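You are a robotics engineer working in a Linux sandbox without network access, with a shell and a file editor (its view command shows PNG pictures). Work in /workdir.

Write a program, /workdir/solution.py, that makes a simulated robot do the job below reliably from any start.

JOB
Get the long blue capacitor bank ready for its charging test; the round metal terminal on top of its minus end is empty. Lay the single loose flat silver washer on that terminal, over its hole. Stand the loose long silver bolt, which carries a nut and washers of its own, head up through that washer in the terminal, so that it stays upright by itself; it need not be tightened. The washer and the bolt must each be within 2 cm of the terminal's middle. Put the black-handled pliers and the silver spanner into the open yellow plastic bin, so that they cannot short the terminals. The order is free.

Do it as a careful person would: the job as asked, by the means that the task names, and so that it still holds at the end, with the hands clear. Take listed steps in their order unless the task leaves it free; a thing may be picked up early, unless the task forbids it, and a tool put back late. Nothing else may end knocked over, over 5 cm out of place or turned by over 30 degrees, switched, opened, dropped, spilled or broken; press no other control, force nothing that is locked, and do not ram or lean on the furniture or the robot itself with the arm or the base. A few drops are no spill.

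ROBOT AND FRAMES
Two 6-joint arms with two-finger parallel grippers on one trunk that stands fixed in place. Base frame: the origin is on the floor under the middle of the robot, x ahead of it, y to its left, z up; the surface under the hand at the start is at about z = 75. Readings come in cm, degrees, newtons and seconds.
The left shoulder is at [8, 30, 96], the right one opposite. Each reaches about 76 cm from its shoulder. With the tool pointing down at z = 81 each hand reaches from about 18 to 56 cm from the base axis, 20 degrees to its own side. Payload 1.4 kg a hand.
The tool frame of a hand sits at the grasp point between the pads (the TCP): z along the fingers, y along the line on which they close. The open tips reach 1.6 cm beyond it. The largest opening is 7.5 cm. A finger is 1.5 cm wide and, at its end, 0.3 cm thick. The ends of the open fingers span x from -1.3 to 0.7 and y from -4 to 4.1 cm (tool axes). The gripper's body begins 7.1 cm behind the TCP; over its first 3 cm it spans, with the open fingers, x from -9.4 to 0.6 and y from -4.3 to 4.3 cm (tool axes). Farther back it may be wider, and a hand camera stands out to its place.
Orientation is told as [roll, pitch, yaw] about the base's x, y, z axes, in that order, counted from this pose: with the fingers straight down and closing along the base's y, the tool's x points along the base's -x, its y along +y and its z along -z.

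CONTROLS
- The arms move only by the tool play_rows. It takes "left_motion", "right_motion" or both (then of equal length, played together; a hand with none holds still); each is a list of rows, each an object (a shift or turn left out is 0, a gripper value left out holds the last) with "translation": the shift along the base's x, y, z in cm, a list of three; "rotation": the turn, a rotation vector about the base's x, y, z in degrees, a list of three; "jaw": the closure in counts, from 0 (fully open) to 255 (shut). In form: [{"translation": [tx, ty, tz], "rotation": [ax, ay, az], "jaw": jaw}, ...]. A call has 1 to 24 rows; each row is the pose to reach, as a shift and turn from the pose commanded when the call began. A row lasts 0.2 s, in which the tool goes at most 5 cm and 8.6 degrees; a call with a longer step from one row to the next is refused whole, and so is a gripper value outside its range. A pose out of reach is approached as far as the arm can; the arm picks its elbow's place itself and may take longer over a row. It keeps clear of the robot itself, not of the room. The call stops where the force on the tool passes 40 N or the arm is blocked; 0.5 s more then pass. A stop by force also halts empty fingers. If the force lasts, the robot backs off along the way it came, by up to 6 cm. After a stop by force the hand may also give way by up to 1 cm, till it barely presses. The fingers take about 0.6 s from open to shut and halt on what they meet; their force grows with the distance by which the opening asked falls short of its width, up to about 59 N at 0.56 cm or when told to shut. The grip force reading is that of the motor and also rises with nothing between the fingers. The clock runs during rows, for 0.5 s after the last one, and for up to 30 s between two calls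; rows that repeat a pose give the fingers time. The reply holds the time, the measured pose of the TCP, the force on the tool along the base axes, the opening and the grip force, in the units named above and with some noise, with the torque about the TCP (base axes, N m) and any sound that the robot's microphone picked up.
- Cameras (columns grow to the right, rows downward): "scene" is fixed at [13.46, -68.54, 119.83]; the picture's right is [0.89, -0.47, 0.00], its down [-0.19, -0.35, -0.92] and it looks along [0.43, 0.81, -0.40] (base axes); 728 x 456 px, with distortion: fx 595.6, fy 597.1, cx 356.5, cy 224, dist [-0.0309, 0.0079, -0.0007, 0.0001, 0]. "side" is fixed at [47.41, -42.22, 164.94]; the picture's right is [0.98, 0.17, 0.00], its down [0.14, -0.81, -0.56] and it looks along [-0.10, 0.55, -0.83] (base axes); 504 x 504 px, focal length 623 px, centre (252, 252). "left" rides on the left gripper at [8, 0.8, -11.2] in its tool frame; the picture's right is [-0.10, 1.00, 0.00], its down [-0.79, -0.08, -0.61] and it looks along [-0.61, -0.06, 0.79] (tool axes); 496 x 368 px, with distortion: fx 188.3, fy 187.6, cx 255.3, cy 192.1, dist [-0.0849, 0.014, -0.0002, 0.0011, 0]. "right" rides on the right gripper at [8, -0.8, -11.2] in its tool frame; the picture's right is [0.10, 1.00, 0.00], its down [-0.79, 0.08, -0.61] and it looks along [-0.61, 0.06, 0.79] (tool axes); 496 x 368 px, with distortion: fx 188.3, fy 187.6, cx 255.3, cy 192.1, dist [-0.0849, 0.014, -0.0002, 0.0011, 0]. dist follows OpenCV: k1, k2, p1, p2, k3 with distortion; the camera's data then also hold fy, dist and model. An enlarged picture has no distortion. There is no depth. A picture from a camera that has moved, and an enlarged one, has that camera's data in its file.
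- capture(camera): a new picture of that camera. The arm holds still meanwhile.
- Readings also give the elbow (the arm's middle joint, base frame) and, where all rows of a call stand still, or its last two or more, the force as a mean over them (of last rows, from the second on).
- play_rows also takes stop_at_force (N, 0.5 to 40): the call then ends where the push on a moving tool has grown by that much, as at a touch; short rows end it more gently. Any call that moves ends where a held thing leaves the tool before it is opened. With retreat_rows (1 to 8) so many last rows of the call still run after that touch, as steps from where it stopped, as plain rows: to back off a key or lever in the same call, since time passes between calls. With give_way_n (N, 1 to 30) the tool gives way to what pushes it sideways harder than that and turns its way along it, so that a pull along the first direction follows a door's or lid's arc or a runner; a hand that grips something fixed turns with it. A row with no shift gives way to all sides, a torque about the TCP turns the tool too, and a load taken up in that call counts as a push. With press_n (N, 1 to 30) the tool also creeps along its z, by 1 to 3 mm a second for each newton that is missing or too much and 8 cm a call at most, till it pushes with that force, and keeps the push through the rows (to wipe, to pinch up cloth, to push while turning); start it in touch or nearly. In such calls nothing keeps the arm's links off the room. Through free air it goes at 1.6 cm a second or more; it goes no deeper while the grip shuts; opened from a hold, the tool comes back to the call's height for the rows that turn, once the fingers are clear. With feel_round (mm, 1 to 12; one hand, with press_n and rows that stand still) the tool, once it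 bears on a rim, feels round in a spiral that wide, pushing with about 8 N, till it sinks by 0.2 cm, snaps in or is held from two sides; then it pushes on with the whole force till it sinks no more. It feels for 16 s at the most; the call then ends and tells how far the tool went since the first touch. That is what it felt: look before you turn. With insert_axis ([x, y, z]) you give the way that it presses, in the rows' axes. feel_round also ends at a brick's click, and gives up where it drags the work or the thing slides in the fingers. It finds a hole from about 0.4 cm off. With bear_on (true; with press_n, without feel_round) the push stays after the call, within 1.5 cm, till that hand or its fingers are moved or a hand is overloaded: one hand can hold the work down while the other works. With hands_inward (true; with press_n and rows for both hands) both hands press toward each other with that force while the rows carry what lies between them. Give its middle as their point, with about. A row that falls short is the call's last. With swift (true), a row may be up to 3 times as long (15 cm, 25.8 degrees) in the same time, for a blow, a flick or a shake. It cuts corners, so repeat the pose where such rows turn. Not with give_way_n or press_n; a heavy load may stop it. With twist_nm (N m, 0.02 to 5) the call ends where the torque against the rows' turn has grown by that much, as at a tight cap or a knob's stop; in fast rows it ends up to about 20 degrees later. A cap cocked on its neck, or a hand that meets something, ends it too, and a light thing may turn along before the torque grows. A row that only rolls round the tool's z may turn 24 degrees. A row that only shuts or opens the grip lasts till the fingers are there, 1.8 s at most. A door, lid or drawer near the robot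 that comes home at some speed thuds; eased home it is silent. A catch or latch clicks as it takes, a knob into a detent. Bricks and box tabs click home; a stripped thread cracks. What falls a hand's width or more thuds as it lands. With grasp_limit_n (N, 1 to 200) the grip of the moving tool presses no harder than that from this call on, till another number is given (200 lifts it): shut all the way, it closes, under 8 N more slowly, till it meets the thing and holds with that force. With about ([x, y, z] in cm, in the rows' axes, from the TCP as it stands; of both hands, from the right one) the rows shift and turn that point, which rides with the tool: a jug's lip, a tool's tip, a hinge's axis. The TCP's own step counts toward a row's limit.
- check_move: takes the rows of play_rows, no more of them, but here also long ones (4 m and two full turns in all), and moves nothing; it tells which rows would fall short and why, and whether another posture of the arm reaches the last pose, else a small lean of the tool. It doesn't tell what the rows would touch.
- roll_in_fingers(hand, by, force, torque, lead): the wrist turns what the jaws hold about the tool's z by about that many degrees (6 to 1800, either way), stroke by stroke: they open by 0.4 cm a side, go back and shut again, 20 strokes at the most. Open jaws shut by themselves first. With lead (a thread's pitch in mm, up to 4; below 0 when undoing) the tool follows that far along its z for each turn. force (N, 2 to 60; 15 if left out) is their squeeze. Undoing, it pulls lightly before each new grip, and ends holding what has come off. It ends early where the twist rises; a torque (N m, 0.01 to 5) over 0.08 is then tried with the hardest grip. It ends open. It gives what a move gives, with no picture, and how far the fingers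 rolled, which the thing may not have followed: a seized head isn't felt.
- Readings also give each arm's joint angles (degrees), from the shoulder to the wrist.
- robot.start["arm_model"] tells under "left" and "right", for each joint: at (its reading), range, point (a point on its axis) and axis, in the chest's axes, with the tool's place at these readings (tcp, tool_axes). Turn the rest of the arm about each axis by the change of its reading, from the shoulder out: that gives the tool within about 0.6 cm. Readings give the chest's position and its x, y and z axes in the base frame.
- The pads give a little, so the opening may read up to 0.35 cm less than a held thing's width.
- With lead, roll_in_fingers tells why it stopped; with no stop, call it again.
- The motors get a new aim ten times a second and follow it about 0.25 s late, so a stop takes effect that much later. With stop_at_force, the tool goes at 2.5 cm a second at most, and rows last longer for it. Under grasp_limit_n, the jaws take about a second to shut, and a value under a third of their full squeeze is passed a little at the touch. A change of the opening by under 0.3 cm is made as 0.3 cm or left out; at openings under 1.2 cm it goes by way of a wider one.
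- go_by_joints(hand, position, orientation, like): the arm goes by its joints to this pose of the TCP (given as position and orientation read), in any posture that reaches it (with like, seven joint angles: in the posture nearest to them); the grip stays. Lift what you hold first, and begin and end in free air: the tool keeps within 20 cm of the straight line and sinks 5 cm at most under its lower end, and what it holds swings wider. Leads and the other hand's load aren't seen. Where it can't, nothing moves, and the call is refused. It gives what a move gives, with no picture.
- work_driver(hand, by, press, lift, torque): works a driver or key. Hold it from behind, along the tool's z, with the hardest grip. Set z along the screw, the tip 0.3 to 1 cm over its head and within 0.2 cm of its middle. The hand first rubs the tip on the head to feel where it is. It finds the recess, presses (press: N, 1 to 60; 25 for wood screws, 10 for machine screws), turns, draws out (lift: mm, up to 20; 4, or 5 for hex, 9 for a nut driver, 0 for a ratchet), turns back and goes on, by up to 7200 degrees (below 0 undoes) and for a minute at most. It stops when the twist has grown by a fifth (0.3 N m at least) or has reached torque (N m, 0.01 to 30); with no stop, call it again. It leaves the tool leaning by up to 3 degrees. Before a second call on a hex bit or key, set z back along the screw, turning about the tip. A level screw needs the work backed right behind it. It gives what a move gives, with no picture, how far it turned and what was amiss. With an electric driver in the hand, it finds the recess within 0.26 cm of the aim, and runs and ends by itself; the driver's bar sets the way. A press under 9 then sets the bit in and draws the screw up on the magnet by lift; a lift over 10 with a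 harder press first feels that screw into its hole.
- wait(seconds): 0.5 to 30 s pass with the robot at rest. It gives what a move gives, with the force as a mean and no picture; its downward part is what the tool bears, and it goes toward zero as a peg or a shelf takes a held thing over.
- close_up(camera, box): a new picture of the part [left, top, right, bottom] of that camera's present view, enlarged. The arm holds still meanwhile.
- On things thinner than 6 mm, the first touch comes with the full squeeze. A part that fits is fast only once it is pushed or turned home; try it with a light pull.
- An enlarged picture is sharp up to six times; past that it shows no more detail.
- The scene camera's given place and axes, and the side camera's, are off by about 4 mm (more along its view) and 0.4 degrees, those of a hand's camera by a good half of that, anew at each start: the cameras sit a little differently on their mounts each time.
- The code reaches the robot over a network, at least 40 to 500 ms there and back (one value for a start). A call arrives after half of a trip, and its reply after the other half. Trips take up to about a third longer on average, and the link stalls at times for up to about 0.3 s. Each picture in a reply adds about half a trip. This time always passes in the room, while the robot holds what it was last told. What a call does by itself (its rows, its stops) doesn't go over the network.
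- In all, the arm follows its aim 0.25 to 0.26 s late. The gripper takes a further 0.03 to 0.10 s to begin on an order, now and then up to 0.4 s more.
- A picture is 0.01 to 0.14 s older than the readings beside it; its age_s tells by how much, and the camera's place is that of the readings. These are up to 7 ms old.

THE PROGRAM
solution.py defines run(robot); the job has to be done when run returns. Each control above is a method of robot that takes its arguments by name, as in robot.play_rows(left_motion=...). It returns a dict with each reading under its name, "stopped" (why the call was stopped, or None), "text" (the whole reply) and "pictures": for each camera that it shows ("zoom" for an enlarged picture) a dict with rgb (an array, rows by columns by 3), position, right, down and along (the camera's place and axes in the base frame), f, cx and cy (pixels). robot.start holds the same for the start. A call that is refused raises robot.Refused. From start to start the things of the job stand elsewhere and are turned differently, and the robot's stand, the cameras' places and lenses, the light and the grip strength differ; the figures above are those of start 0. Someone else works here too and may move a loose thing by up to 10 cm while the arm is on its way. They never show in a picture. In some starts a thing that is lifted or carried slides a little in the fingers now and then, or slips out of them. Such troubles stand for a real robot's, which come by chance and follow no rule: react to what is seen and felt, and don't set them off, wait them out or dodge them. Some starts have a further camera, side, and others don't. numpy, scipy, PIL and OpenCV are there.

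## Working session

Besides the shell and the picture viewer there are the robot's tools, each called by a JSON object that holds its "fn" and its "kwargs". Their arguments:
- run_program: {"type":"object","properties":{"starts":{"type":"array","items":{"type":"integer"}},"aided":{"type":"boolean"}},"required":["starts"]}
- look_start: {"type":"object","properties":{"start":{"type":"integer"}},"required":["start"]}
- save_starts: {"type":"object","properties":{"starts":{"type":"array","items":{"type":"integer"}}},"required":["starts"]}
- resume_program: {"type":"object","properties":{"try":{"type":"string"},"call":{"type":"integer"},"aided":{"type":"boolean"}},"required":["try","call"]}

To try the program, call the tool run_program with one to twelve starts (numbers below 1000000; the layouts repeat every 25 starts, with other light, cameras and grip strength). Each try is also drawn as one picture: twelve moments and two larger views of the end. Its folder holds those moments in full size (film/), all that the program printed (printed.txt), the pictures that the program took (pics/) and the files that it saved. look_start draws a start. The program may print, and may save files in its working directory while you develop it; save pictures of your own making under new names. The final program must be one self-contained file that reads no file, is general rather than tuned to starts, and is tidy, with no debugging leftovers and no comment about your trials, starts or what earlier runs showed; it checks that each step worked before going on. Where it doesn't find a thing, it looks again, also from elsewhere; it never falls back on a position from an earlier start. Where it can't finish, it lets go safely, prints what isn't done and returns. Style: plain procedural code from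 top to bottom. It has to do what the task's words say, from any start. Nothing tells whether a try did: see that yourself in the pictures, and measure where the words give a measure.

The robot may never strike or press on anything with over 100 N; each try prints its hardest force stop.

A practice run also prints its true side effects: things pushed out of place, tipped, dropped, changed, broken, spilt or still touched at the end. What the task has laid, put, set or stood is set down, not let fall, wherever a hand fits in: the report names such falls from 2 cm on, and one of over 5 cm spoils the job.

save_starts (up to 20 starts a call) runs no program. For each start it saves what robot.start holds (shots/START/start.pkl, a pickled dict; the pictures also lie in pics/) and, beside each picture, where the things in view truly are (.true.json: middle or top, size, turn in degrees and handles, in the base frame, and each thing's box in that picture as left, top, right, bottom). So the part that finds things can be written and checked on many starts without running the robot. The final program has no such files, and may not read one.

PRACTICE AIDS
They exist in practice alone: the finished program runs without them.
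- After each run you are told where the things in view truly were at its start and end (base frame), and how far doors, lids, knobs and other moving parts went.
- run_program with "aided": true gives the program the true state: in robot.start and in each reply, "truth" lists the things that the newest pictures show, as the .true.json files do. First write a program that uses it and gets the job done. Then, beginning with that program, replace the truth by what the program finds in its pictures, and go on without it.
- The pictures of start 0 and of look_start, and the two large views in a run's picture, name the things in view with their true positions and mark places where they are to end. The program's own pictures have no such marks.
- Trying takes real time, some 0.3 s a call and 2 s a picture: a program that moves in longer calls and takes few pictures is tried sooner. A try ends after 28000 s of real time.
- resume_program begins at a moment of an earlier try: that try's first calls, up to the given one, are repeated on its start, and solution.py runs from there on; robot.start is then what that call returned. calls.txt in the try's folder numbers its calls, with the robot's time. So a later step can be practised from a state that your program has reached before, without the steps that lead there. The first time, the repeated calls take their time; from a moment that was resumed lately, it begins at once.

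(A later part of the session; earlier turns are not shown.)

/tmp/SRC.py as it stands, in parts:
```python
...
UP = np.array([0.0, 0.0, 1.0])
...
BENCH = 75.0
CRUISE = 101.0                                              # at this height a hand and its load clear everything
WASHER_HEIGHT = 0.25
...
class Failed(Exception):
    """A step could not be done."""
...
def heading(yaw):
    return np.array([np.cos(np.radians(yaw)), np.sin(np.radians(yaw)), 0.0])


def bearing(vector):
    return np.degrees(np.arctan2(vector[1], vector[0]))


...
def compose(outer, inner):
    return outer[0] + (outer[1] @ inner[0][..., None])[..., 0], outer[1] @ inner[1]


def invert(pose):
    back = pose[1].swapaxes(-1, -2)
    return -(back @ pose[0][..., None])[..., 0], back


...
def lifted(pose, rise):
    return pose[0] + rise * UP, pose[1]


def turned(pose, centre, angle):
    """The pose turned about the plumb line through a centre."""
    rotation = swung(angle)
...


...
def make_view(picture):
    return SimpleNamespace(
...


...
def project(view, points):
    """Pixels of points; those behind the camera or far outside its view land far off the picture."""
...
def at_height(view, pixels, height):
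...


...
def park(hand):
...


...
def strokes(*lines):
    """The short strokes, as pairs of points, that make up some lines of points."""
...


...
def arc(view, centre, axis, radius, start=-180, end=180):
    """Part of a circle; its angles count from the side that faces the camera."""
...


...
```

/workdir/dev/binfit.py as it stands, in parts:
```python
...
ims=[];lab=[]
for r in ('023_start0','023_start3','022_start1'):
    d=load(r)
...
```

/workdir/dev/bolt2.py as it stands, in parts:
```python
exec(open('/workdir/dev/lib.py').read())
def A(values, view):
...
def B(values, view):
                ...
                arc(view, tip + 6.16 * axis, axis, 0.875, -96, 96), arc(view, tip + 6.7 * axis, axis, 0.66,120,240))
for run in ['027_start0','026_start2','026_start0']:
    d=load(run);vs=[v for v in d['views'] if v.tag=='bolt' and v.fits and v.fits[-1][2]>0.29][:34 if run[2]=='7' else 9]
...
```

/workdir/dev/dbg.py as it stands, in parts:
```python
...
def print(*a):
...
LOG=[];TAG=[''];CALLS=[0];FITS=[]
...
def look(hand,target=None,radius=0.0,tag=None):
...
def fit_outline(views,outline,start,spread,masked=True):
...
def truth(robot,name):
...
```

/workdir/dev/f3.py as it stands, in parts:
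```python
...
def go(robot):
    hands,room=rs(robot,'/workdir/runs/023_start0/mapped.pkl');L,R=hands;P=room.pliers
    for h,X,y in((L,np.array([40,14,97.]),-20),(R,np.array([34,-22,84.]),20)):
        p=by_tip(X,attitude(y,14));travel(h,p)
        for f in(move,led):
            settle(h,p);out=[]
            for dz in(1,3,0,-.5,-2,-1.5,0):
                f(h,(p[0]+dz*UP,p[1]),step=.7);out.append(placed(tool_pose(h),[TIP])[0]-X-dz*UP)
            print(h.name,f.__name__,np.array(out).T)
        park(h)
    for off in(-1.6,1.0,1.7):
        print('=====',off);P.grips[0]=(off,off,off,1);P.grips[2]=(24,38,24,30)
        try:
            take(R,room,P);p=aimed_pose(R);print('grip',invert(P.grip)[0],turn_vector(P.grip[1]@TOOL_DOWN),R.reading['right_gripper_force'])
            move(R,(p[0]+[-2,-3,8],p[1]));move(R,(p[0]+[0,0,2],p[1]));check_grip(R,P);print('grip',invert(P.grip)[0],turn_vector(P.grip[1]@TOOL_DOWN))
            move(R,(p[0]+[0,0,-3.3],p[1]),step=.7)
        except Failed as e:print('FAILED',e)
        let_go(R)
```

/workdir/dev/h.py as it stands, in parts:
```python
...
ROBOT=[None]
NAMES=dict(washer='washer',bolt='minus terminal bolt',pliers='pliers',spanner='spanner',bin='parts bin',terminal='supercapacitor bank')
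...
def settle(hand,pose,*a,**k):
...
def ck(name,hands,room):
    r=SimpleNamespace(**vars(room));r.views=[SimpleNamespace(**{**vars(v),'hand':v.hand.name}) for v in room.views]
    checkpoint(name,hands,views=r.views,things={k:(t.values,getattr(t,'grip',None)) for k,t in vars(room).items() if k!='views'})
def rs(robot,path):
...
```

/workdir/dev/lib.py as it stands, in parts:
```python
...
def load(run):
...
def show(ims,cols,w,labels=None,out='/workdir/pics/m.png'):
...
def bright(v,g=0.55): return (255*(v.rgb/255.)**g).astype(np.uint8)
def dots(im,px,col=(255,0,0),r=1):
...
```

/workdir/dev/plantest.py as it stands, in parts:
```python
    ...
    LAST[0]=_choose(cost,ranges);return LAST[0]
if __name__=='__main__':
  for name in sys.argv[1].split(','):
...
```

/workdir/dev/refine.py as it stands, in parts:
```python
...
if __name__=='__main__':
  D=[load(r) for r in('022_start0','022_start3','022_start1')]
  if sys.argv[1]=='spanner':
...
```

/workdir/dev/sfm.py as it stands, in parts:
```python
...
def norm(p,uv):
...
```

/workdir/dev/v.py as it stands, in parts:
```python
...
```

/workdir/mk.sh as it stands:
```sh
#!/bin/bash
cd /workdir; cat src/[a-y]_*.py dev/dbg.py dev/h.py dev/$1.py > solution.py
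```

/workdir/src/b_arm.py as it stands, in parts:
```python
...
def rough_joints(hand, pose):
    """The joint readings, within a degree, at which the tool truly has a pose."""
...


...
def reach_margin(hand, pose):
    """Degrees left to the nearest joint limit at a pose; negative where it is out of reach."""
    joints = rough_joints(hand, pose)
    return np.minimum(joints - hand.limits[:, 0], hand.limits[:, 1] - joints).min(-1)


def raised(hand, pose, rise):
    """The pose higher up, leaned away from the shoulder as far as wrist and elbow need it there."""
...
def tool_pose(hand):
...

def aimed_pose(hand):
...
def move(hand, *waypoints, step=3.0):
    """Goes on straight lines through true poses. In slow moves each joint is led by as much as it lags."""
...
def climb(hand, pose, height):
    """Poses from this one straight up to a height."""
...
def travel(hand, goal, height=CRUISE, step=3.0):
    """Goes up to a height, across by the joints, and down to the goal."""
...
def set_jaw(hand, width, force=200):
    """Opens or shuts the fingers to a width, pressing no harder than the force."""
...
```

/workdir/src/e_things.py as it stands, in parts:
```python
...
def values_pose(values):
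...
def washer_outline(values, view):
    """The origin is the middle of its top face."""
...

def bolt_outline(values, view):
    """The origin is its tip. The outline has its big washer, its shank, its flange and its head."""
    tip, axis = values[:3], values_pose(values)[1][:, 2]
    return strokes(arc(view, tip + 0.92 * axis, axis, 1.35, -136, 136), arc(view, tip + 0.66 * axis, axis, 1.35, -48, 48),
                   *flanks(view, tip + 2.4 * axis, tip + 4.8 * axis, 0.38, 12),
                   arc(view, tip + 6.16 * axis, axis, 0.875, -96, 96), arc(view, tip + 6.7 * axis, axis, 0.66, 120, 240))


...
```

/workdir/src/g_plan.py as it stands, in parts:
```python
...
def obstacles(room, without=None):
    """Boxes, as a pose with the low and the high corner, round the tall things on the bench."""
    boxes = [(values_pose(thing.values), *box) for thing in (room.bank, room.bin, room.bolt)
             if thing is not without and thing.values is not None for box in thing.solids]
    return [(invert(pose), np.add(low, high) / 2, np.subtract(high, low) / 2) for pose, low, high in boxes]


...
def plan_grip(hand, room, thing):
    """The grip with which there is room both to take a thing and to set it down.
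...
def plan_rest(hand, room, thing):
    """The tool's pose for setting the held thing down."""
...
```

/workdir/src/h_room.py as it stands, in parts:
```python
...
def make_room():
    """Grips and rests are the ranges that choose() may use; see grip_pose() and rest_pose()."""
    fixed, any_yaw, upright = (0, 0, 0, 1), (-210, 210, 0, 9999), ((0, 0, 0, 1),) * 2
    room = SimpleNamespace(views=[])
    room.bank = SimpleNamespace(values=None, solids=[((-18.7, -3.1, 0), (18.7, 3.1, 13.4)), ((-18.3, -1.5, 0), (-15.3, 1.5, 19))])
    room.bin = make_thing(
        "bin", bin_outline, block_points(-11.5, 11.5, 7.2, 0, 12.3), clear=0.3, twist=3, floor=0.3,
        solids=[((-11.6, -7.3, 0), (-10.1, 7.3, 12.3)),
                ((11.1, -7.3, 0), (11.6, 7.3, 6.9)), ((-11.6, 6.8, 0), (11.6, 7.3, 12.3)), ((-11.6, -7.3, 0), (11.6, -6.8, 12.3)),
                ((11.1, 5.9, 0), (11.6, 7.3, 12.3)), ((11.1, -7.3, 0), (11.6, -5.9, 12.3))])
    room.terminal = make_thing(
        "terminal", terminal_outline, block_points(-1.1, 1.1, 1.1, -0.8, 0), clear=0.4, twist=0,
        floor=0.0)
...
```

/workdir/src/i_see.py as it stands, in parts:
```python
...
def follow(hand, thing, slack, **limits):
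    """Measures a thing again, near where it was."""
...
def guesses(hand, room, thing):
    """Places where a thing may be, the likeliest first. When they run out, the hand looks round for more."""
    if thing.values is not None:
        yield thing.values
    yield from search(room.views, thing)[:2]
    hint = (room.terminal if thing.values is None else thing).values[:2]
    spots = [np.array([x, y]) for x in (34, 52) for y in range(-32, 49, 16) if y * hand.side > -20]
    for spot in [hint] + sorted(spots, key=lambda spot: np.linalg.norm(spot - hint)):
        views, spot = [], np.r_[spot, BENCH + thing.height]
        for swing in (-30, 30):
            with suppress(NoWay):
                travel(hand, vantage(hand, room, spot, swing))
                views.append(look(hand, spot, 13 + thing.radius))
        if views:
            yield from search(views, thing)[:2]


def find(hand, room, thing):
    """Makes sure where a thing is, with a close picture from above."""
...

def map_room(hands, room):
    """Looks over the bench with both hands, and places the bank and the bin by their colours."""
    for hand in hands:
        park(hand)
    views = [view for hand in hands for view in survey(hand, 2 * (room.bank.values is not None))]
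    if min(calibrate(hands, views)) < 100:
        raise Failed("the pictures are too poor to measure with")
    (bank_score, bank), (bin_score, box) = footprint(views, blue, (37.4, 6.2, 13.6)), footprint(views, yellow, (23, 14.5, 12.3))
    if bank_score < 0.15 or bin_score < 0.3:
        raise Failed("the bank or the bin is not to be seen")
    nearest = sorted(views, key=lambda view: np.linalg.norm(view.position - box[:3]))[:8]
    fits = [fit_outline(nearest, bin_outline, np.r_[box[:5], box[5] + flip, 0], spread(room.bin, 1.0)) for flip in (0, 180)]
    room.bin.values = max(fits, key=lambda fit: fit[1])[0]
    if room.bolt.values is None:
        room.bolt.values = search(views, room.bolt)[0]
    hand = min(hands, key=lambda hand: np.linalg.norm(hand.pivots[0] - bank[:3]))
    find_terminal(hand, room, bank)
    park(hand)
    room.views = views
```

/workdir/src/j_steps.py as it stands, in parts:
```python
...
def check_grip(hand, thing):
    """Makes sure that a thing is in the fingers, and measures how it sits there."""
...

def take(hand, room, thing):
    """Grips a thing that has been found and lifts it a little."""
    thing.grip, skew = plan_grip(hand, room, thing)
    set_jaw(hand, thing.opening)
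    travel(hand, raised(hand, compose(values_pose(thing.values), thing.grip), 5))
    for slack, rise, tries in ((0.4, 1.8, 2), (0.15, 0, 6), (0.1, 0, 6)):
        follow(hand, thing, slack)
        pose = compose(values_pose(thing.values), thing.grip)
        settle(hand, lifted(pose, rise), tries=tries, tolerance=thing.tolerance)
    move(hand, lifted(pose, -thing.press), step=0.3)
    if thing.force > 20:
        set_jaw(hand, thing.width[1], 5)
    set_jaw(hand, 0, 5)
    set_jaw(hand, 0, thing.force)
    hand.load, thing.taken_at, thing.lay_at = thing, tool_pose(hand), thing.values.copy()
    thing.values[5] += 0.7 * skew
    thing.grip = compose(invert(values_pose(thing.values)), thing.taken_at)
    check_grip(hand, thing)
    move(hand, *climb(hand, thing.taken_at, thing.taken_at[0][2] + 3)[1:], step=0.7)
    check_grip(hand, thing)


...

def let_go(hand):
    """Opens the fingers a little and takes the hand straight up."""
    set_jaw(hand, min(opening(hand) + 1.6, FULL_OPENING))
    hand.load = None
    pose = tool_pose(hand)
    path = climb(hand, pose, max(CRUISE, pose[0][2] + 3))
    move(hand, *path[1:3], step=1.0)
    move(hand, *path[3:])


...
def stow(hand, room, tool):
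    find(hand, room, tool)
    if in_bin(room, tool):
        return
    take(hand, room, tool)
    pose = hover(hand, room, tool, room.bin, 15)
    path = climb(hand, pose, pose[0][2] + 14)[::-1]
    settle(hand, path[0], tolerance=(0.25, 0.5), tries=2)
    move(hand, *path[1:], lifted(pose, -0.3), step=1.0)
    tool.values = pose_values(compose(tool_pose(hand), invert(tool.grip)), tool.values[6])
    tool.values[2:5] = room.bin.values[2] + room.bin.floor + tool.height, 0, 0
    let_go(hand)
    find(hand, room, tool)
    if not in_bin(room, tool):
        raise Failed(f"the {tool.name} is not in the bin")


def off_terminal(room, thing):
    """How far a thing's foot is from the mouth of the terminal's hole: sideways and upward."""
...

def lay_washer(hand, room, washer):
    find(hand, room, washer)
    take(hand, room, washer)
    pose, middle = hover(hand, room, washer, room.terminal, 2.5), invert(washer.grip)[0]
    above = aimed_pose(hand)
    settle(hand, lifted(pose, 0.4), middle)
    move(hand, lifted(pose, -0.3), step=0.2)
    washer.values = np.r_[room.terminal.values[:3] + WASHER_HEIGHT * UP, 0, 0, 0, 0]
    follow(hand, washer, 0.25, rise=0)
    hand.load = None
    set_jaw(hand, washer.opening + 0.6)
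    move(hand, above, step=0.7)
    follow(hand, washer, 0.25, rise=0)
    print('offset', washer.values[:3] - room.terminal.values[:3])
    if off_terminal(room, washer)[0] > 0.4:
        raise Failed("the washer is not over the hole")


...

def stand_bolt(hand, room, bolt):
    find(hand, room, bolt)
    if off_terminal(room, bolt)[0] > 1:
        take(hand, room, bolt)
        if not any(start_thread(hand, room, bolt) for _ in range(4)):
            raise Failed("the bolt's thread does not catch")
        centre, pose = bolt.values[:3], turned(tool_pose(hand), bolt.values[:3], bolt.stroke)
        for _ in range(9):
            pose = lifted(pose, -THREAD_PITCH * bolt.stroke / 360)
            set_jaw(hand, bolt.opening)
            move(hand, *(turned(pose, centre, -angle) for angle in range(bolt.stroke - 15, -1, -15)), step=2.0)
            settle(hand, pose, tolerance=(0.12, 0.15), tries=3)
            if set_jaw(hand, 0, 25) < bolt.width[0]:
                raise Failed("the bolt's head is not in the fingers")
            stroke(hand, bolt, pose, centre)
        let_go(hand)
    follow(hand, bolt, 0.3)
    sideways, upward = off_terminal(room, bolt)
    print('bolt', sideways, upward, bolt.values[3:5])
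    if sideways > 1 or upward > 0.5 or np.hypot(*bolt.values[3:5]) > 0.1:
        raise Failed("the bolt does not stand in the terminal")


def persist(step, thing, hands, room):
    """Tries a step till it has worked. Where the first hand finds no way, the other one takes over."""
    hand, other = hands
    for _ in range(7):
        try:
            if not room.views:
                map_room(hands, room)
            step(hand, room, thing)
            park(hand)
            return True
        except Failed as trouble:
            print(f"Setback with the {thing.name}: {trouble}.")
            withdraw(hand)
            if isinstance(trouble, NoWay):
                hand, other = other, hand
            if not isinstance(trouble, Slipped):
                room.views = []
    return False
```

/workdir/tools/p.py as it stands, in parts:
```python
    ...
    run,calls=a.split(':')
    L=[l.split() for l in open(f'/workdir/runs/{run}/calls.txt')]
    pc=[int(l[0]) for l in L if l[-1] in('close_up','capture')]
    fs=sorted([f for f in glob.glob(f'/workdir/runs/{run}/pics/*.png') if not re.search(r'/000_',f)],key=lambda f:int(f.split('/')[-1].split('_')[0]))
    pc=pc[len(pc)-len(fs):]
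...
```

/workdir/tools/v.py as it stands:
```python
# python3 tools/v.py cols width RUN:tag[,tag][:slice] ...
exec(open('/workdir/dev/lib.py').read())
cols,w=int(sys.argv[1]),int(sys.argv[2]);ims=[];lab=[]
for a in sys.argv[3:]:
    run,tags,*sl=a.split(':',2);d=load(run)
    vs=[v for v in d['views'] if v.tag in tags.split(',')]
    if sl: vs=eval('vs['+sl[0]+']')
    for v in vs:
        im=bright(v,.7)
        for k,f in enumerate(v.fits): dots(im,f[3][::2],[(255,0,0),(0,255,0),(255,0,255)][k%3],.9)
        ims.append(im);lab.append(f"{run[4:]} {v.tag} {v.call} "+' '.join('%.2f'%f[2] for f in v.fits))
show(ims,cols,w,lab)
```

```bash
cd /workdir && cat > dev/seat.py <<'E'
exec(open('/workdir/dev/lib.py').read())
import json,re
def raw(run,call):
    L=[l.split() for l in open(f'/workdir/runs/{run}/calls.txt')];pc=[int(l[0]) for l in L if l[-1] in('close_up','capture')]
    fs=sorted([f for f in glob.glob(f'/workdir/runs/{run}/pics/*.png') if '/000_' not in f],key=lambda f:int(f.split('/')[-1].split('_')[0]))
    f=fs[pc[len(pc)-len(fs):].index(call)];j=json.load(open(f[:-3]+'json'));j['rgb']=cv2.imread(f)[...,::-1].copy();v=make_view(j);v.call=call;return v
def seat_outline(values,view):
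    mouth=values[:3]+np.r_[values[3:5],-WASHER_HEIGHT]
    return np.concatenate([washer_outline(np.r_[values[:3],0,0,0],view),strokes(arc(view,mouth,UP,.405,40,320))])
if __name__=='__main__':
  V=[]
  for run in('026_start0','026_start2','028_start1','022_start1','022_start3','023_start3','023_start0','022_start0'):
    d=load(run);W=np.array(d['T']['washer']['centre'])
    for v in d['views']:
        if v.tag=='washer' and v.fits and v.fits[-1][1][2]>88 and v.fits[-1][1][2]<90.2 and v.fits[-1][2]>.25 and v.opening>2.6 or v.tag=='washer' and v.opening<1.8 and v.fits[-1][1][2]>88:
            t=[x for x in v.truth or [] if x['name']=='washer'];V.append((run,v,v.fits[-1][1][:3],W[:2]+[-7.16,8.26]-np.array(t[0]['centre'][:2]) if t else None))
  for run,c,t in(('028_start6',273,(.14,-.24)),('028_start6',311,(.14,-.24)),('028_start0',261,(.14,-.14)),('028_start0',299,(.14,-.14)),('028_start0',429,(.14,-.14))):
    v=raw(run,c);p=at_height(v,[[248,180]],89.55)[0];p=fit_outline([v],washer_outline,np.r_[p,0,0,0],[.4,.4,.5,0,0,0])[0][:3];V.append((run,v,p,t))
  ims=[];lab=[]
  for run,v,p,t in V:
    x,q=fit_outline([v],seat_outline,np.r_[p,0,0],[.2,.2,.3,.15,.15])
    print(run,v.call,x,'%.2f'%q,'true',t)
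    im=bright(v,.7);dots(im,project(v,seat_outline(x,v).mean(1))[::2],(255,0,0),.8);c=project(v,x[:3]).astype(int);ims.append(im[max(c[1]-95,0):c[1]+95,max(c[0]-95,0):c[0]+95]);lab.append(f'{run[:3]}{run[9:]} {v.call}')
  show(ims,5,300,lab)
E
python3 dev/seat.py
```

```text
026_start0 235 [45.97 18.18 89.21 -0.04  0.05] 0.44 true [ 0.04 -0.04]
026_start2 233 [45.92  8.67 89.32  0.11 -0.15] 0.55 true [ 0.14 -0.24]
026_start2 277 [45.8   8.65 89.44  0.1  -0.12] 0.60 true [ 0.14 -0.24]
028_start1 224 [40.68 13.4  89.57  0.32  0.04] 0.59 true [ 0.14 -0.14]
028_start1 491 [40.76 13.67 89.26  0.19 -0.09] 0.61 true [ 0.14 -0.14]
028_start6 273 [40.95  8.63 89.43  0.13 -0.18] 0.61 true (0.14, -0.24)
028_start6 311 [40.92  8.85 89.31  0.08 -0.11] 0.42 true (0.14, -0.24)
028_start0 261 [45.41 17.68 89.73  0.13 -0.06] 0.37 true (0.14, -0.14)
028_start0 299 [45.69 17.33 89.83 -0.24 -0.15] 0.25 true (0.14, -0.14)
028_start0 429 [45.67 17.25 89.76  0.45  0.05] 0.26 true (0.14, -0.14)
```

View /workdir/pics/m.png

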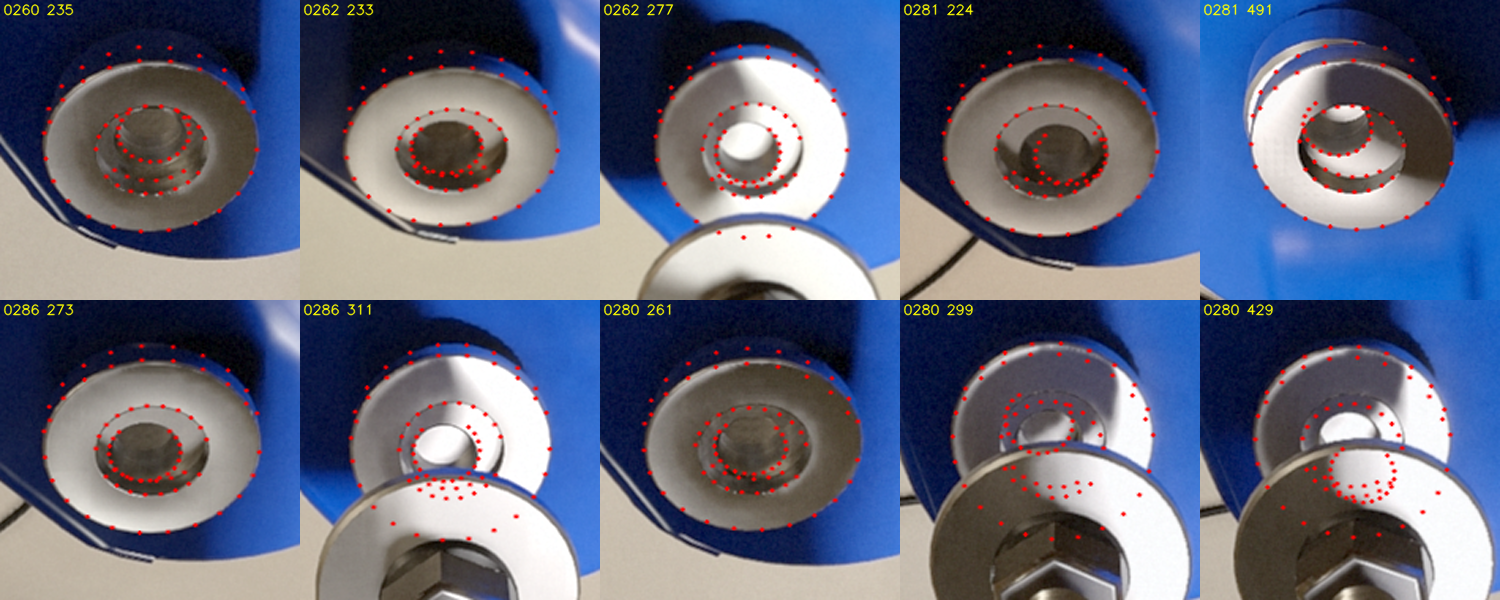

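```bash
cd /workdir && for a in "-180,180" "16,344"; do sed "s/.405,40,320/.405,$a/; s/\[.2,.2,.3,.15,.15\]/[.2,.2,.3,.12,.12]/" dev/seat.py > /tmp/s.py; python3 /tmp/s.py | head -8; echo; done
python3 - <<'E'
def sub(f,a,b):
    s=open(f).read();assert s.count(a)==1,(f,a,s.count(a));open(f,'w').write(s.replace(a,b))
sub('src/e_things.py','def bolt_outline','''def seat_outline(values, view):
    """The washer, with the terminal's hole seen through it. The last two values are the way from it to the hole."""
    mouth = values[:3] + np.r_[values[3:], -WASHER_HEIGHT]
    return np.concatenate([washer_outline(np.r_[values[:3], 0, 0, 0], view), strokes(arc(view, mouth, UP, 0.405))])


def bolt_outline''')
sub('src/b_arm.py','''    """Degrees left to the nearest joint limit at a pose; negative where it is out of reach."""
    joints = rough_joints(hand, pose)
    return np.minimum(joints - hand.limits[:, 0], hand.limits[:, 1] - joints).min(-1)''','''    """Degrees left to the nearest joint limit at a pose; negative where it is out of reach.

    The last degrees of a straightening elbow add little reach, so they count for less.
    """
    joints = rough_joints(hand, pose)
    return np.minimum((joints - hand.limits[:, 0]) / [1, 1, 3, 1, 1, 1], hand.limits[:, 1] - joints).min(-1)''')
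sub('src/g_plan.py','round the tall things on the bench."""','round the shoulders and the tall things on the bench."""')
sub('src/g_plan.py','(room.bank, room.bin, room.bolt)','(room.shoulders, room.bank, room.bin, room.bolt)')
sub('src/h_room.py','    room.bank = Simple','    room.shoulders = SimpleNamespace(values=np.zeros(7), solids=[((0, y - 8, 70), (17, y + 8, 102)) for y in (-30, 30)])\n    room.bank = Simple')
sub('src/i_see.py','def map_room','''def find_hole(hand, room):
    """Measures the washer on the terminal, and the hole through it. Gives the level way from one to the other."""
    washer, terminal = room.washer, room.terminal
    view = look(hand, washer.values[:3], 2.8)
    values, share = fit_outline([view], seat_outline, np.r_[washer.values[:3], 0, 0], [0.4, 0.4, 0.3, 0.12, 0.12])
    if share < 0.3:
        raise Failed("the washer is not to be seen on the terminal")
    way = np.r_[values[3:], 0]
    washer.values = np.r_[values[:3], 0, 0, 0, 0]
    terminal.values[:3] = values[:3] + way - WASHER_HEIGHT * UP
    return way


def map_room''')
s=open('src/j_steps.py').read()
i=s.index('def take(');j=s.index('def let_go(')
s=s[:i]+'''def grasp(hand, room, thing):
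    """Shuts the fingers on a thing that has been found. Flat things are taken with the tips pressed on the bench."""
    thing.grip, skew = plan_grip(hand, room, thing)
    set_jaw(hand, thing.opening)
    travel(hand, raised(hand, compose(values_pose(thing.values), thing.grip), 5))
    for slack, rise, tries in ((0.4, 1.8, 2), (0.15, 0, 6), (0.1, 0, 6)):
        follow(hand, thing, slack)
        pose = compose(values_pose(thing.values), thing.grip)
        settle(hand, lifted(pose, rise), tries=tries, tolerance=thing.tolerance)
    move(hand, lifted(pose, -thing.press * (1 if thing.values[2] < BENCH + 3 else 0.25)), step=0.3)
    if thing.force > 20:
        set_jaw(hand, thing.width[1], 5)
    set_jaw(hand, 0, 5)
    set_jaw(hand, 0, thing.force)
    thing.taken_at, thing.lay_at = tool_pose(hand), thing.values.copy()
    thing.values[5] += 0.7 * skew
    thing.grip = compose(invert(values_pose(thing.values)), thing.taken_at)
    check_grip(hand, thing)


def lift(hand, thing):
    hand.load = thing
    move(hand, *climb(hand, thing.taken_at, thing.taken_at[0][2] + 3)[1:], step=0.7)
    check_grip(hand, thing)


def hover(hand, room, thing, rise):
    """Holds a thing above its target, and a little beyond it, so that the camera sees both."""
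    position, rotation = plan_rest(hand, room, thing)
    beyond = 1.5 * heading(bearing(-rotation[:, 0]))
    travel(hand, raised(hand, (position + beyond, rotation), rise), CRUISE if rise else 0, step=2.5)
    check_grip(hand, thing)


'''.replace(', CRUISE if rise else 0','')+s[j:]
s=s.replace('''    take(hand, room, tool)
    pose = hover(hand, room, tool, room.bin, 15)
''','''    grasp(hand, room, tool)
    lift(hand, tool)
    hover(hand, room, tool, 15)
    follow(hand, room.bin, 0.4)
    pose = plan_rest(hand, room, tool)
''')
i=s.index('def lay_washer(');j=s.index('def persist(')
s=s[:i]+'''def lower_onto_terminal(hand, thing, pose, gap, press):
    settle(hand, lifted(pose, gap), invert(thing.grip)[0])
    move(hand, lifted(pose, -press), step=0.2)


def lay_washer(hand, room, washer):
    find(hand, room, washer)
    grasp(hand, room, washer)
    lift(hand, washer)
    hover(hand, room, washer, 2.4)
    follow(hand, room.terminal, 0.4)
    pose, above, way = plan_rest(hand, room, washer), aimed_pose(hand), 0
    for _ in range(4):
        pose = pose[0] + way, pose[1]
        lower_onto_terminal(hand, washer, pose, 0.4, 0.3)
        washer.values[:3] = compose(tool_pose(hand), invert(washer.grip))[0]
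        way = find_hole(hand, room)
        if np.linalg.norm(way) < 0.1:
            break
    hand.load = None
    set_jaw(hand, washer.opening + 0.6)
    move(hand, lifted(pose, 1.5), above, step=0.7)
    if np.linalg.norm(find_hole(hand, room)) > 0.3:
        raise Failed("the washer is not over the hole")


def stroke(hand, bolt, pose, centre):
    """Presses lightly on the held bolt and turns it clockwise."""
    pressed = [lifted(turned(pose, centre, -angle), -0.5) for angle in range(0, bolt.stroke + 1, 15)]
    move(hand, *pressed, turned(pose, centre, -bolt.stroke), step=2.0)


def thread_holds(hand, bolt):
    """Turns the held bolt where it stands. A light pull then tells whether its thread has caught."""
    hand.load = None
    stroke(hand, bolt, tool_pose(hand), bolt.values[:3])
    before = tool_pose(hand)
    move(hand, raised(hand, before, 1.8), step=1.1)
    if tool_pose(hand)[0][2] - before[0][2] > 0.5:
        hand.load = bolt
        return False
    move(hand, before, step=1.1)
    check_grip(hand, bolt)
    return True


def start_thread(hand, room, bolt, aside):
    """Sets the held bolt through the washer, with its aim put aside by so much, and tells whether it has caught."""
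    hover(hand, room, bolt, 2.4)
    find_hole(hand, room)
    position, rotation = plan_rest(hand, room, bolt)
    lower_onto_terminal(hand, bolt, (position + rotation[:, :2] @ aside, rotation), WASHER_HEIGHT + 0.3, 0.1)
    check_grip(hand, bolt)
    return thread_holds(hand, bolt)


'''+s[s.index('def stand_bolt('):]
open('src/j_steps.py','w').write(s)
s=open('dev/h.py').read()
s+='''_find_hole=find_hole
def find_hole(hand,room):
    TAG[0]='seat';t=truth(ROBOT[0],'washer')
    try:return _find_hole(hand,room)
    finally:
        f=LOG[-1].fits[-1];t=truth(ROBOT[0],'washer');print(' ',CALLS[0],'seat %.2f'%f[2],f[1],t and t['centre']);TAG[0]=''
'''
s=s.replace("for k,t in vars(room).items() if k!='views'","for k,t in vars(room).items() if k not in('views','shoulders')")
open('dev/h.py','w').write(s)
E
cat > dev/g3.py <<'E'
def go(robot):
    S=START;hands,room=rs(robot,'/workdir/runs/028_start%d/pliers.pkl'%S);L,R=hands;B=room.bolt;CAP[0]=1200
    lay_washer(L,room,room.washer);park(L);ck('washer',hands,room)
    find(L,room,B);grasp(L,room,B);lift(L,B);ck('lifted',hands,room)
    tb=lambda:[truth(robot,NAMES['bolt'])[k] for k in('centre','tilt')]+[truth(robot,'washer')['centre']]
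    for a in((0,0),(.1,0),(-.1,0),(0,.1),(0,-.1),(.2,0),(-.2,0),(0,.2),(0,-.2),(0,0)):
        hover(L,room,B,2.4);find_hole(L,room);p,r=plan_rest(L,room,B);T=room.terminal.values[:3].copy()
        lower_onto_terminal(L,B,(p+r[:,:2]@a,r),.55,.1);check_grip(L,B);q=tool_pose(L)
        F=np.c_[heading(bearing(r[:,0])),heading(bearing(r[:,1])),UP]
        print('TRY',a,'tip-hole',(B.values[:3]-T)@F,tb())
        ok=thread_holds(L,B);check_grip(L,B);print('   ->',ok,(B.values[:3]-T)@F,tb())
        if ok:
            c=B.values[:3];e=tool_pose(L);move(L,*(lifted(turned(e,c,g),.3) for g in range(15,91,15)),step=2);move(L,lifted(aimed_pose(L),3),step=1);check_grip(L,B);print('   out',(B.values[:3]-T)@F);L.load=B
E
sed -i 's/S=START/S=6/' dev/g3.py; ./mk.sh g3; grep checkpoint runs/028_start*/log.txt
```

```text
026_start0 235 [45.97 18.18 89.21 -0.04  0.02] 0.43 true [ 0.04 -0.04]
026_start2 233 [45.93  8.67 89.31  0.11 -0.15] 0.56 true [ 0.14 -0.24]
026_start2 277 [45.81  8.65 89.42  0.11 -0.12] 0.60 true [ 0.14 -0.24]
028_start1 224 [40.68 13.4  89.57  0.2  -0.08] 0.60 true [ 0.14 -0.14]
028_start1 491 [40.76 13.68 89.26  0.18 -0.09] 0.59 true [ 0.14 -0.14]
028_start6 273 [40.94  8.63 89.43  0.12 -0.18] 0.62 true (0.14, -0.24)
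028_start6 311 [40.92  8.84 89.31  0.13 -0.16] 0.42 true (0.14, -0.24)
028_start0 261 [45.42 17.68 89.73  0.09 -0.05] 0.36 true (0.14, -0.14)

026_start0 235 [45.96 18.18 89.22 -0.05  0.04] 0.43 true [ 0.04 -0.04]
026_start2 233 [45.92  8.67 89.32  0.11 -0.15] 0.56 true [ 0.14 -0.24]
026_start2 277 [45.81  8.65 89.42  0.1  -0.12] 0.60 true [ 0.14 -0.24]
028_start1 224 [40.68 13.4  89.57  0.21 -0.08] 0.60 true [ 0.14 -0.14]
028_start1 491 [40.76 13.67 89.27  0.19 -0.09] 0.60 true [ 0.14 -0.14]
028_start6 273 [40.94  8.63 89.44  0.13 -0.18] 0.62 true (0.14, -0.24)
028_start6 311 [40.92  8.84 89.31  0.12 -0.14] 0.42 true (0.14, -0.24)
028_start0 261 [45.41 17.68 89.73  0.13 -0.06] 0.36 true (0.14, -0.14)

runs/028_start0/log.txt:checkpoint mapped call 87
runs/028_start0/log.txt:checkpoint spanner call 164
runs/028_start0/log.txt:checkpoint pliers call 211
runs/028_start0/log.txt:checkpoint washer call 263
runs/028_start1/log.txt:checkpoint mapped call 85
runs/028_start1/log.txt:checkpoint spanner call 128
runs/028_start1/log.txt:checkpoint pliers call 173
runs/028_start1/log.txt:checkpoint washer call 226
runs/028_start3/log.txt:checkpoint mapped call 86
runs/028_start3/log.txt:checkpoint spanner call 128
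runs/028_start3/log.txt:checkpoint pliers call 176
runs/028_start6/log.txt:checkpoint mapped call 85
runs/028_start6/log.txt:checkpoint spanner call 174
runs/028_start6/log.txt:checkpoint pliers call 219
runs/028_start6/log.txt:checkpoint washer call 275
```

{"fn": "resume_program", "kwargs": {"try": "028_start6", "call": 219, "aided": true}}

```text
start 6: the program crashed; ended at 463 s after 45 calls; force stops 0; side effects: none; picture: runs/029_start6/film.png
truly, at the start (base frame, cm): washer middle [48.0, 0.0, 75.1], turned -90.0 degrees; supercapacitor bank middle [38.5, 24.9, 82.1], turned -82.0 degrees; minus terminal bolt middle [29.0, 15.0, 78.4], turned -90.0 degrees; pliers middle [33.8, 0.1, 75.6], turned 81.0 degrees; parts bin middle [51.8, -19.4, 81.2], turned 81.0 degrees; spanner middle [30.0, -29.9, 75.4], turned -75.0 degrees; plus terminal washer middle [36.3, 40.6, 89.4], slid to -0.0 (shut 0.0, open 2.7); plus terminal nut middle [36.3, 40.6, 90.0], turned to 90.0 degrees (shut 0.0, open 7862.0); plus terminal bolt middle [36.3, 40.6, 91.1], turned -82.0 degrees; glass fuse middle [52.0, -33.5, 75.3], turned -65.0 degrees; marker pen middle [42.0, -44.0, 75.9], turned 7.0 degrees; minus terminal nut middle [29.0, 15.0, 76.5], turned to 90.0 degrees (shut 0.0, open 12470.0); minus terminal washer middle [29.0, 15.0, 75.8], slid to -0.02 (shut 0.0, open 4.3); adapter plus wire middle [46.4, 34.0, 75.4]; ceramic fuse middle [56.0, -34.7, 75.3], turned -105.0 degrees; adapter minus wire middle [48.0, 26.6, 75.2]
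truly, at the end (base frame, cm): washer middle [40.8, 8.4, 89.4], turned -104.0 degrees; supercapacitor bank middle [38.5, 24.9, 82.1], turned -82.0 degrees; minus terminal bolt middle [29.0, 15.0, 78.4], turned -90.0 degrees; pliers middle [51.0, -21.2, 76.2], turned -4.0 degrees; parts bin middle [51.8, -19.4, 81.2], turned 81.0 degrees; spanner middle [53.1, -17.7, 75.8], turned -15.0 degrees; black banana plug middle [55.1, 13.2, 78.3], turned -97.0 degrees; minus terminal nut middle [29.0, 15.0, 76.5], turned to 90.0 degrees (shut 0.0, open 12470.0); red banana plug middle [55.4, 15.1, 78.3], turned -97.0 degrees; minus terminal washer middle [29.0, 15.0, 75.8], slid to -0.02 (shut 0.0, open 4.3); black clip lead middle [53.7, 4.3, 75.2]; black alligator clip middle [40.9, -5.7, 75.6], turned 138.0 degrees; black alligator clip lever middle [40.2, -6.0, 75.6], turned to -0.0 degrees (shut 0.0, open 38.0); black meter lead middle [51.6, 22.2, 76.2]; multimeter range dial middle [59.4, 13.7, 78.4], turned to 54.0 degrees (shut 0.0, open 180.0); red meter lead middle [51.8, 24.3, 76.4]
truly, parts that move: plus terminal washer slides from 0 (shut) to 27 (open) mm: -0 at the start, -0 to -0 on the way, -0 at the end; plus terminal nut turns from 0 (shut) to 7862 (open) degrees: 90 at the start, 90 to 90 on the way, 90 at the end; minus terminal nut turns from 0 (shut) to 12470 (open) degrees: 90 at the start, 90 to 90 on the way, 90 at the end; minus terminal washer slides from 0 (shut) to 43 (open) mm: -0.2 at the start, -0.2 to -0.2 on the way, -0.2 at the end; black alligator clip lever turns from 0 (shut) to 38 (open) degrees: -0 at the start, -0 to -0 on the way, -0 at the end; pliers handle turns from 0 (shut) to 34 (open) degrees: 5 at the start, -0 to 5 on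 the way, -0 at the end; multimeter range dial turns from 0 (shut) to 180 (open) degrees: 54 at the start, 54 to 54 on the way, 54 at the end
Traceback (most recent call last):
  File "solution.py", line 1337, in run
    try:go(robot)
        ~~^^^^^^^
  File "solution.py", line 1382, in go
    lay_washer(L,room,room.washer);park(L);ck('washer',hands,room)
    ~~~~~~~~~~^^^^^^^^^^^^^^^^^^^^
  File "solution.py", line 1204, in lay_washer
    lower_onto_terminal(hand, washer, pose, 0.4, 0.3)
    ~~~~~~~~~~~~~~~~~~~^^^^^^^^^^^^^^^^^^^^^^^^^^^^^^
  File "solution.py", line 1191, in lower_onto_terminal
    settle(hand, lifted(pose, gap), invert(thing.grip)[0])
    ~~~~~~^^^^^^^^^^^^^^^^^^^^^^^^^^^^^^^^^^^^^^^^^^^^^^^^
  File "solution.py", line 1360, in settle
    n=CALLS[0];out=_settle(hand,pose,*a,**k);print('     settle',CALLS[0]-n,out);return out
                   ~~~~~~~^^^^^^^^^^^^^^^^^^
  File "solution.py", line 320, in settle
    play(hand, between(read, beyond, 1.0, 3.0) + [beyond, read])
    ~~~~^^^^^^^^^^^^^^^^^^^^^^^^^^^^^^^^^^^^^^^^^^^^^^^^^^^^^^^^
  File "solution.py", line 259, in play
    raise trouble(f"the {hand.name} arm stopped: {hand.reading['stopped'] or 'out of reach'}")
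<run_path>.Slipped: the left arm stopped: stopped in row 3 (left hand): the held thing left the tool; the commanded pose is now the measured one
```

```bash
cd /workdir && cut -c1-190 runs/029_start6/log.txt | tail -22; python3 tools/v.py 3 520 029_start6:washer,seat,terminal:-5:
```

```text
  223 washer ok   0.59 [48.02 -0.13 74.5   0.    0.    0.    0.  ] d [ 0.35 -0.13 -0.75  0.  ] w 7.5 tip [41.29  4.67 99.5 ] [48.0, 0.0, 75.1] -90.0 0
  plan [  0.   -7.8  13.2   0.    0.    0.    0.    0.  -21.3   0.    0. ] 1.0
  227 washer ok   0.43 [48.28  0.22 74.89  0.    0.    0.    0.  ] d [0.26 0.36 0.39 0.  ] w 3.33 tip [47.88 -0.44 80.59] [48.0, 0.0, 75.1] -90.0 0
     settle 3 [ 0.04 -0.04 -0.1 ]
  232 washer ok   0.65 [48.26  0.14 74.99  0.    0.    0.    0.  ] d [-0.02 -0.09  0.1   0.  ] w 3.33 tip [48.   0.3 77. ] [48.0, 0.0, 75.1] -90.0 0
     settle 7 [ 0.06 -0.09 -0.02]
  241 washer ok   0.64 [48.26  0.09 75.01  0.    0.    0.    0.  ] d [ 0.   -0.05  0.02  0.  ] w 3.33 tip [47.95  0.25 75.21] [48.0, 0.0, 75.1] -90.0 0
     settle 2 [-0.01 -0.01 -0.06]
  249 washer ok   0.66 [48.3  -0.08 74.98  0.01 -0.   -0.    0.  ] d [ 0.04 -0.16 -0.03  0.  ] w 2.25 tip [48.   -0.02 74.84] [48.1, -0.2, 75.1] -85.0 0
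  253 washer ok   0.53 [48.11  0.11 77.56  0.03 -0.01 -0.01  0.  ] d [-0.03  0.03 -0.01  0.  ] w 2.25 tip [47.84  0.14 77.43] [47.9, 0.0, 77.6] -85.0 1
  plan [  0.    0.    0.  -20.7   0.    0. ] 1.0
  257 washer ok   0.63 [ 42.02   7.6   91.47   0.01  -0.02 -20.46   0.  ] d [ 0.01 -0.05 -0.01  0.  ] w 2.25 tip [41.77  7.78 91.35] [41.6, 7.5, 91.5] -106.0 1
  259 terminal ok   0.69 [41.07  8.5  89.31  0.    0.    0.    0.  ] d [ 0.25  0.08 -0.11  0.  ] w 2.25 tip [41.77  7.79 91.35] [38.5, 24.9, 82.1] -82.0 0
  plan [  0.    0.    0.  -19.6   0.    0. ] 1.3
   call 264 play_rows stopped: stopped in row 3 (left hand): the held thing left the tool; the commanded pose is now the measured one
```

View /workdir/pics/m.png

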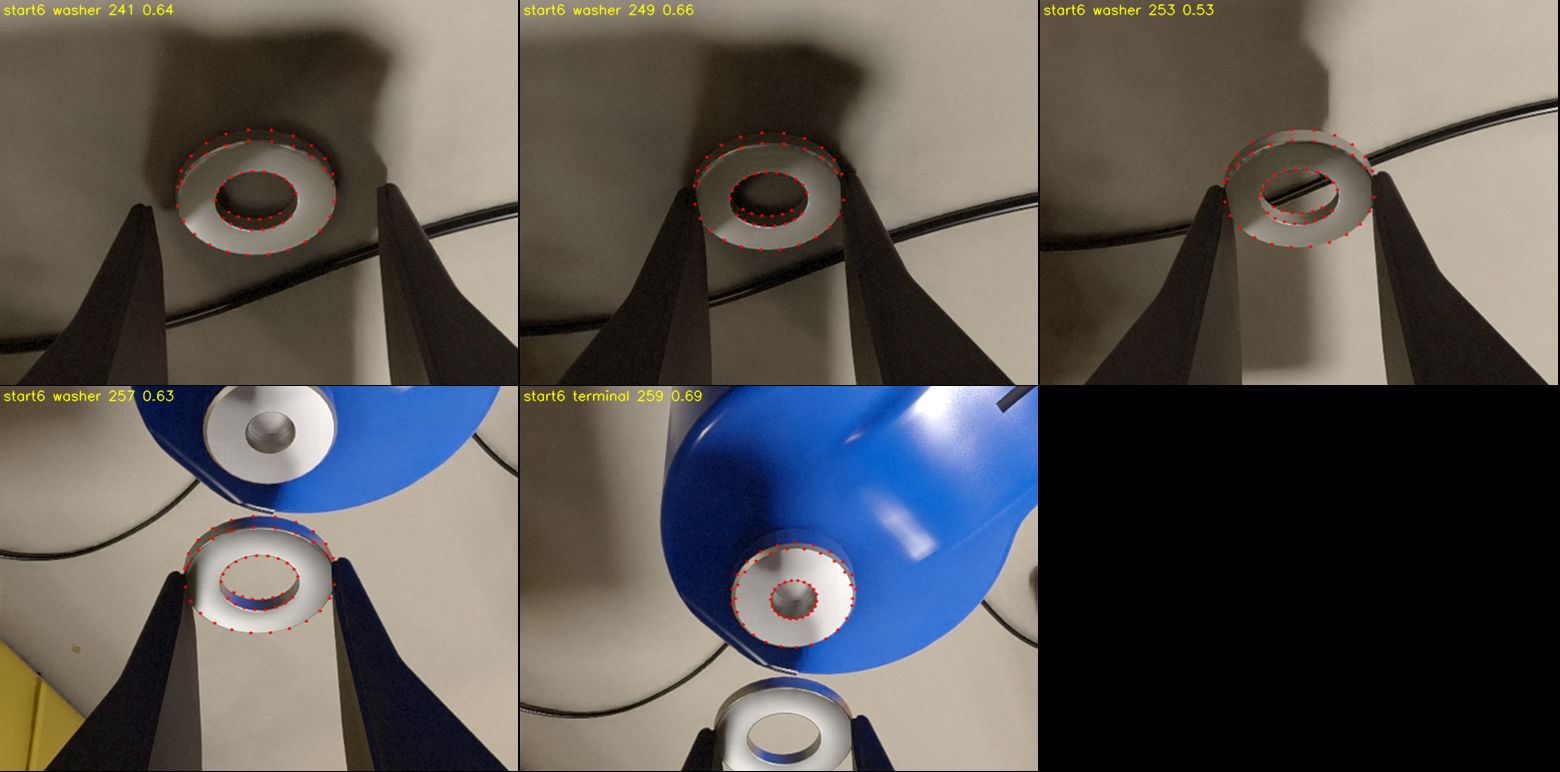

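```bash
cd /workdir && python3 - <<'E'
def sub(f,a,b):
    s=open(f).read();assert s.count(a)==1,(f,a,s.count(a));open(f,'w').write(s.replace(a,b))
sub('src/j_steps.py','''    find(hand, room, washer)
''','''    find(hand, room, washer)
    if off_terminal(room, washer)[0] < 1 and np.linalg.norm(find_hole(hand, room)) < 0.2:
        return
''')
sub('src/i_see.py','''        yield thing.values
''','''        yield thing.values
        if thing.target is room.terminal:
            yield np.r_[room.terminal.values[:3] + thing.height * UP, 0, 0, 0, 0]
''')
E
sed -i 's/lay_washer(L,room,room.washer);park(L)/persist(lay_washer,room.washer,(L,R),room)/' dev/g3.py; ./mk.sh g3
```

```text
(no output)
```

{"fn": "resume_program", "kwargs": {"try": "028_start6", "call": 219, "aided": true}}

```text
start 6: the program crashed; ended at 868 s after 314 calls; force stops 0; side effects: minus bolt is still touched; picture: runs/030_start6/film.png
truly, at the start (base frame, cm): washer middle [48.0, 0.0, 75.1], turned -90.0 degrees; supercapacitor bank middle [38.5, 24.9, 82.1], turned -82.0 degrees; minus terminal bolt middle [29.0, 15.0, 78.4], turned -90.0 degrees; pliers middle [33.8, 0.1, 75.6], turned 81.0 degrees; parts bin middle [51.8, -19.4, 81.2], turned 81.0 degrees; spanner middle [30.0, -29.9, 75.4], turned -75.0 degrees; plus terminal washer middle [36.3, 40.6, 89.4], slid to -0.0 (shut 0.0, open 2.7); plus terminal nut middle [36.3, 40.6, 90.0], turned to 90.0 degrees (shut 0.0, open 7862.0); plus terminal bolt middle [36.3, 40.6, 91.1], turned -82.0 degrees; glass fuse middle [52.0, -33.5, 75.3], turned -65.0 degrees; marker pen middle [42.0, -44.0, 75.9], turned 7.0 degrees; minus terminal nut middle [29.0, 15.0, 76.5], turned to 90.0 degrees (shut 0.0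, open 12470.0); minus terminal washer middle [29.0, 15.0, 75.8], slid to -0.02 (shut 0.0, open 4.3); adapter plus wire middle [46.4, 34.0, 75.4]; ceramic fuse middle [56.0, -34.7, 75.3], turned -105.0 degrees; adapter minus wire middle [48.0, 26.6, 75.2]
truly, at the end (base frame, cm): washer middle [40.7, 8.2, 89.4], turned -113.0 degrees; supercapacitor bank middle [38.5, 24.7, 82.1], turned -83.0 degrees; minus terminal bolt middle [40.3, 8.1, 92.9], turned -36.0 degrees; pliers middle [51.0, -21.2, 76.2], turned -4.0 degrees; parts bin middle [51.8, -19.4, 81.2], turned 81.0 degrees; spanner middle [53.1, -17.7, 75.8], turned -15.0 degrees; minus terminal nut middle [40.3, 8.0, 91.0], turned to 90.0 degrees (shut 0.0, open 12470.0); minus spring washer middle [40.3, 8.0, 90.6], slid to 0.03 (shut 0.0, open 4.4); minus terminal washer middle [40.3, 8.0, 90.4], slid to -0.02 (shut 0.0, open 4.3); black banana plug middle [55.1, 13.2, 78.3], turned -97.0 degrees; red banana plug middle [55.4, 15.1, 78.3], turned -97.0 degrees; black alligator clip middle [40.9, -5.7, 75.6], turned 138.0 degrees; black alligator clip lever middle [40.2, -6.0, 75.6], turned to -0.0 degrees (shut 0.0, open 38.0); black clip lead middle [53.7, 4.3, 75.2]; multimeter range dial middle [59.4, 13.7, 78.4], turned to 54.0 degrees (shut 0.0, open 180.0); black meter lead middle [51.6, 22.2, 76.2]
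truly, parts that move: plus terminal washer slides from 0 (shut) to 27 (open) mm: -0 at the start, -0 to -0 on the way, -0 at the end; plus terminal nut turns from 0 (shut) to 7862 (open) degrees: 90 at the start, 90 to 90 on the way, 90 at the end; minus terminal nut turns from 0 (shut) to 12470 (open) degrees: 90 at the start, 90 to 90 on the way, 90 at the end; minus terminal washer slides from 0 (shut) to 43 (open) mm: -0.2 at the start, -0.2 to -0.2 on the way, -0.2 at the end; black alligator clip lever turns from 0 (shut) to 38 (open) degrees: -0 at the start, -0 to -0 on the way, -0 at the end; multimeter range dial turns from 0 (shut) to 180 (open) degrees: 54 at the start, 54 to 54 on the way, 54 at the end; pliers handle turns from 0 (shut) to 34 (open) degrees: -0 at the start, -0 to -0 on the way, -0 at the end; minus spring washer slides from 0 (shut) to 44 (open) mm: 0.3 at the start, 0.3 to 0.3 on the way, 0.3 at the end
Traceback (most recent call last):
  File "solution.py", line 1341, in run
    try:go(robot)
        ~~^^^^^^^
  File "solution.py", line 1396, in go
    c=B.values[:3];e=tool_pose(L);move(L,*(lifted(turned(e,c,g),.3) for g in range(15,91,15)),step=2);move(L,lifted(aimed_pose(L),3),step=1);check_grip(L,B);print('   out',(B.values[:3]-T)@F);L.load=B
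                                                                                                      ~~~~^^^^^^^^^^^^^^^^^^^^^^^^^^^^^^^^^^
  File "solution.py", line 268, in move
    raise NoWay(f"a pose is out of the {hand.name} arm's reach")
<run_path>.NoWay: a pose is out of the left arm's reach
```

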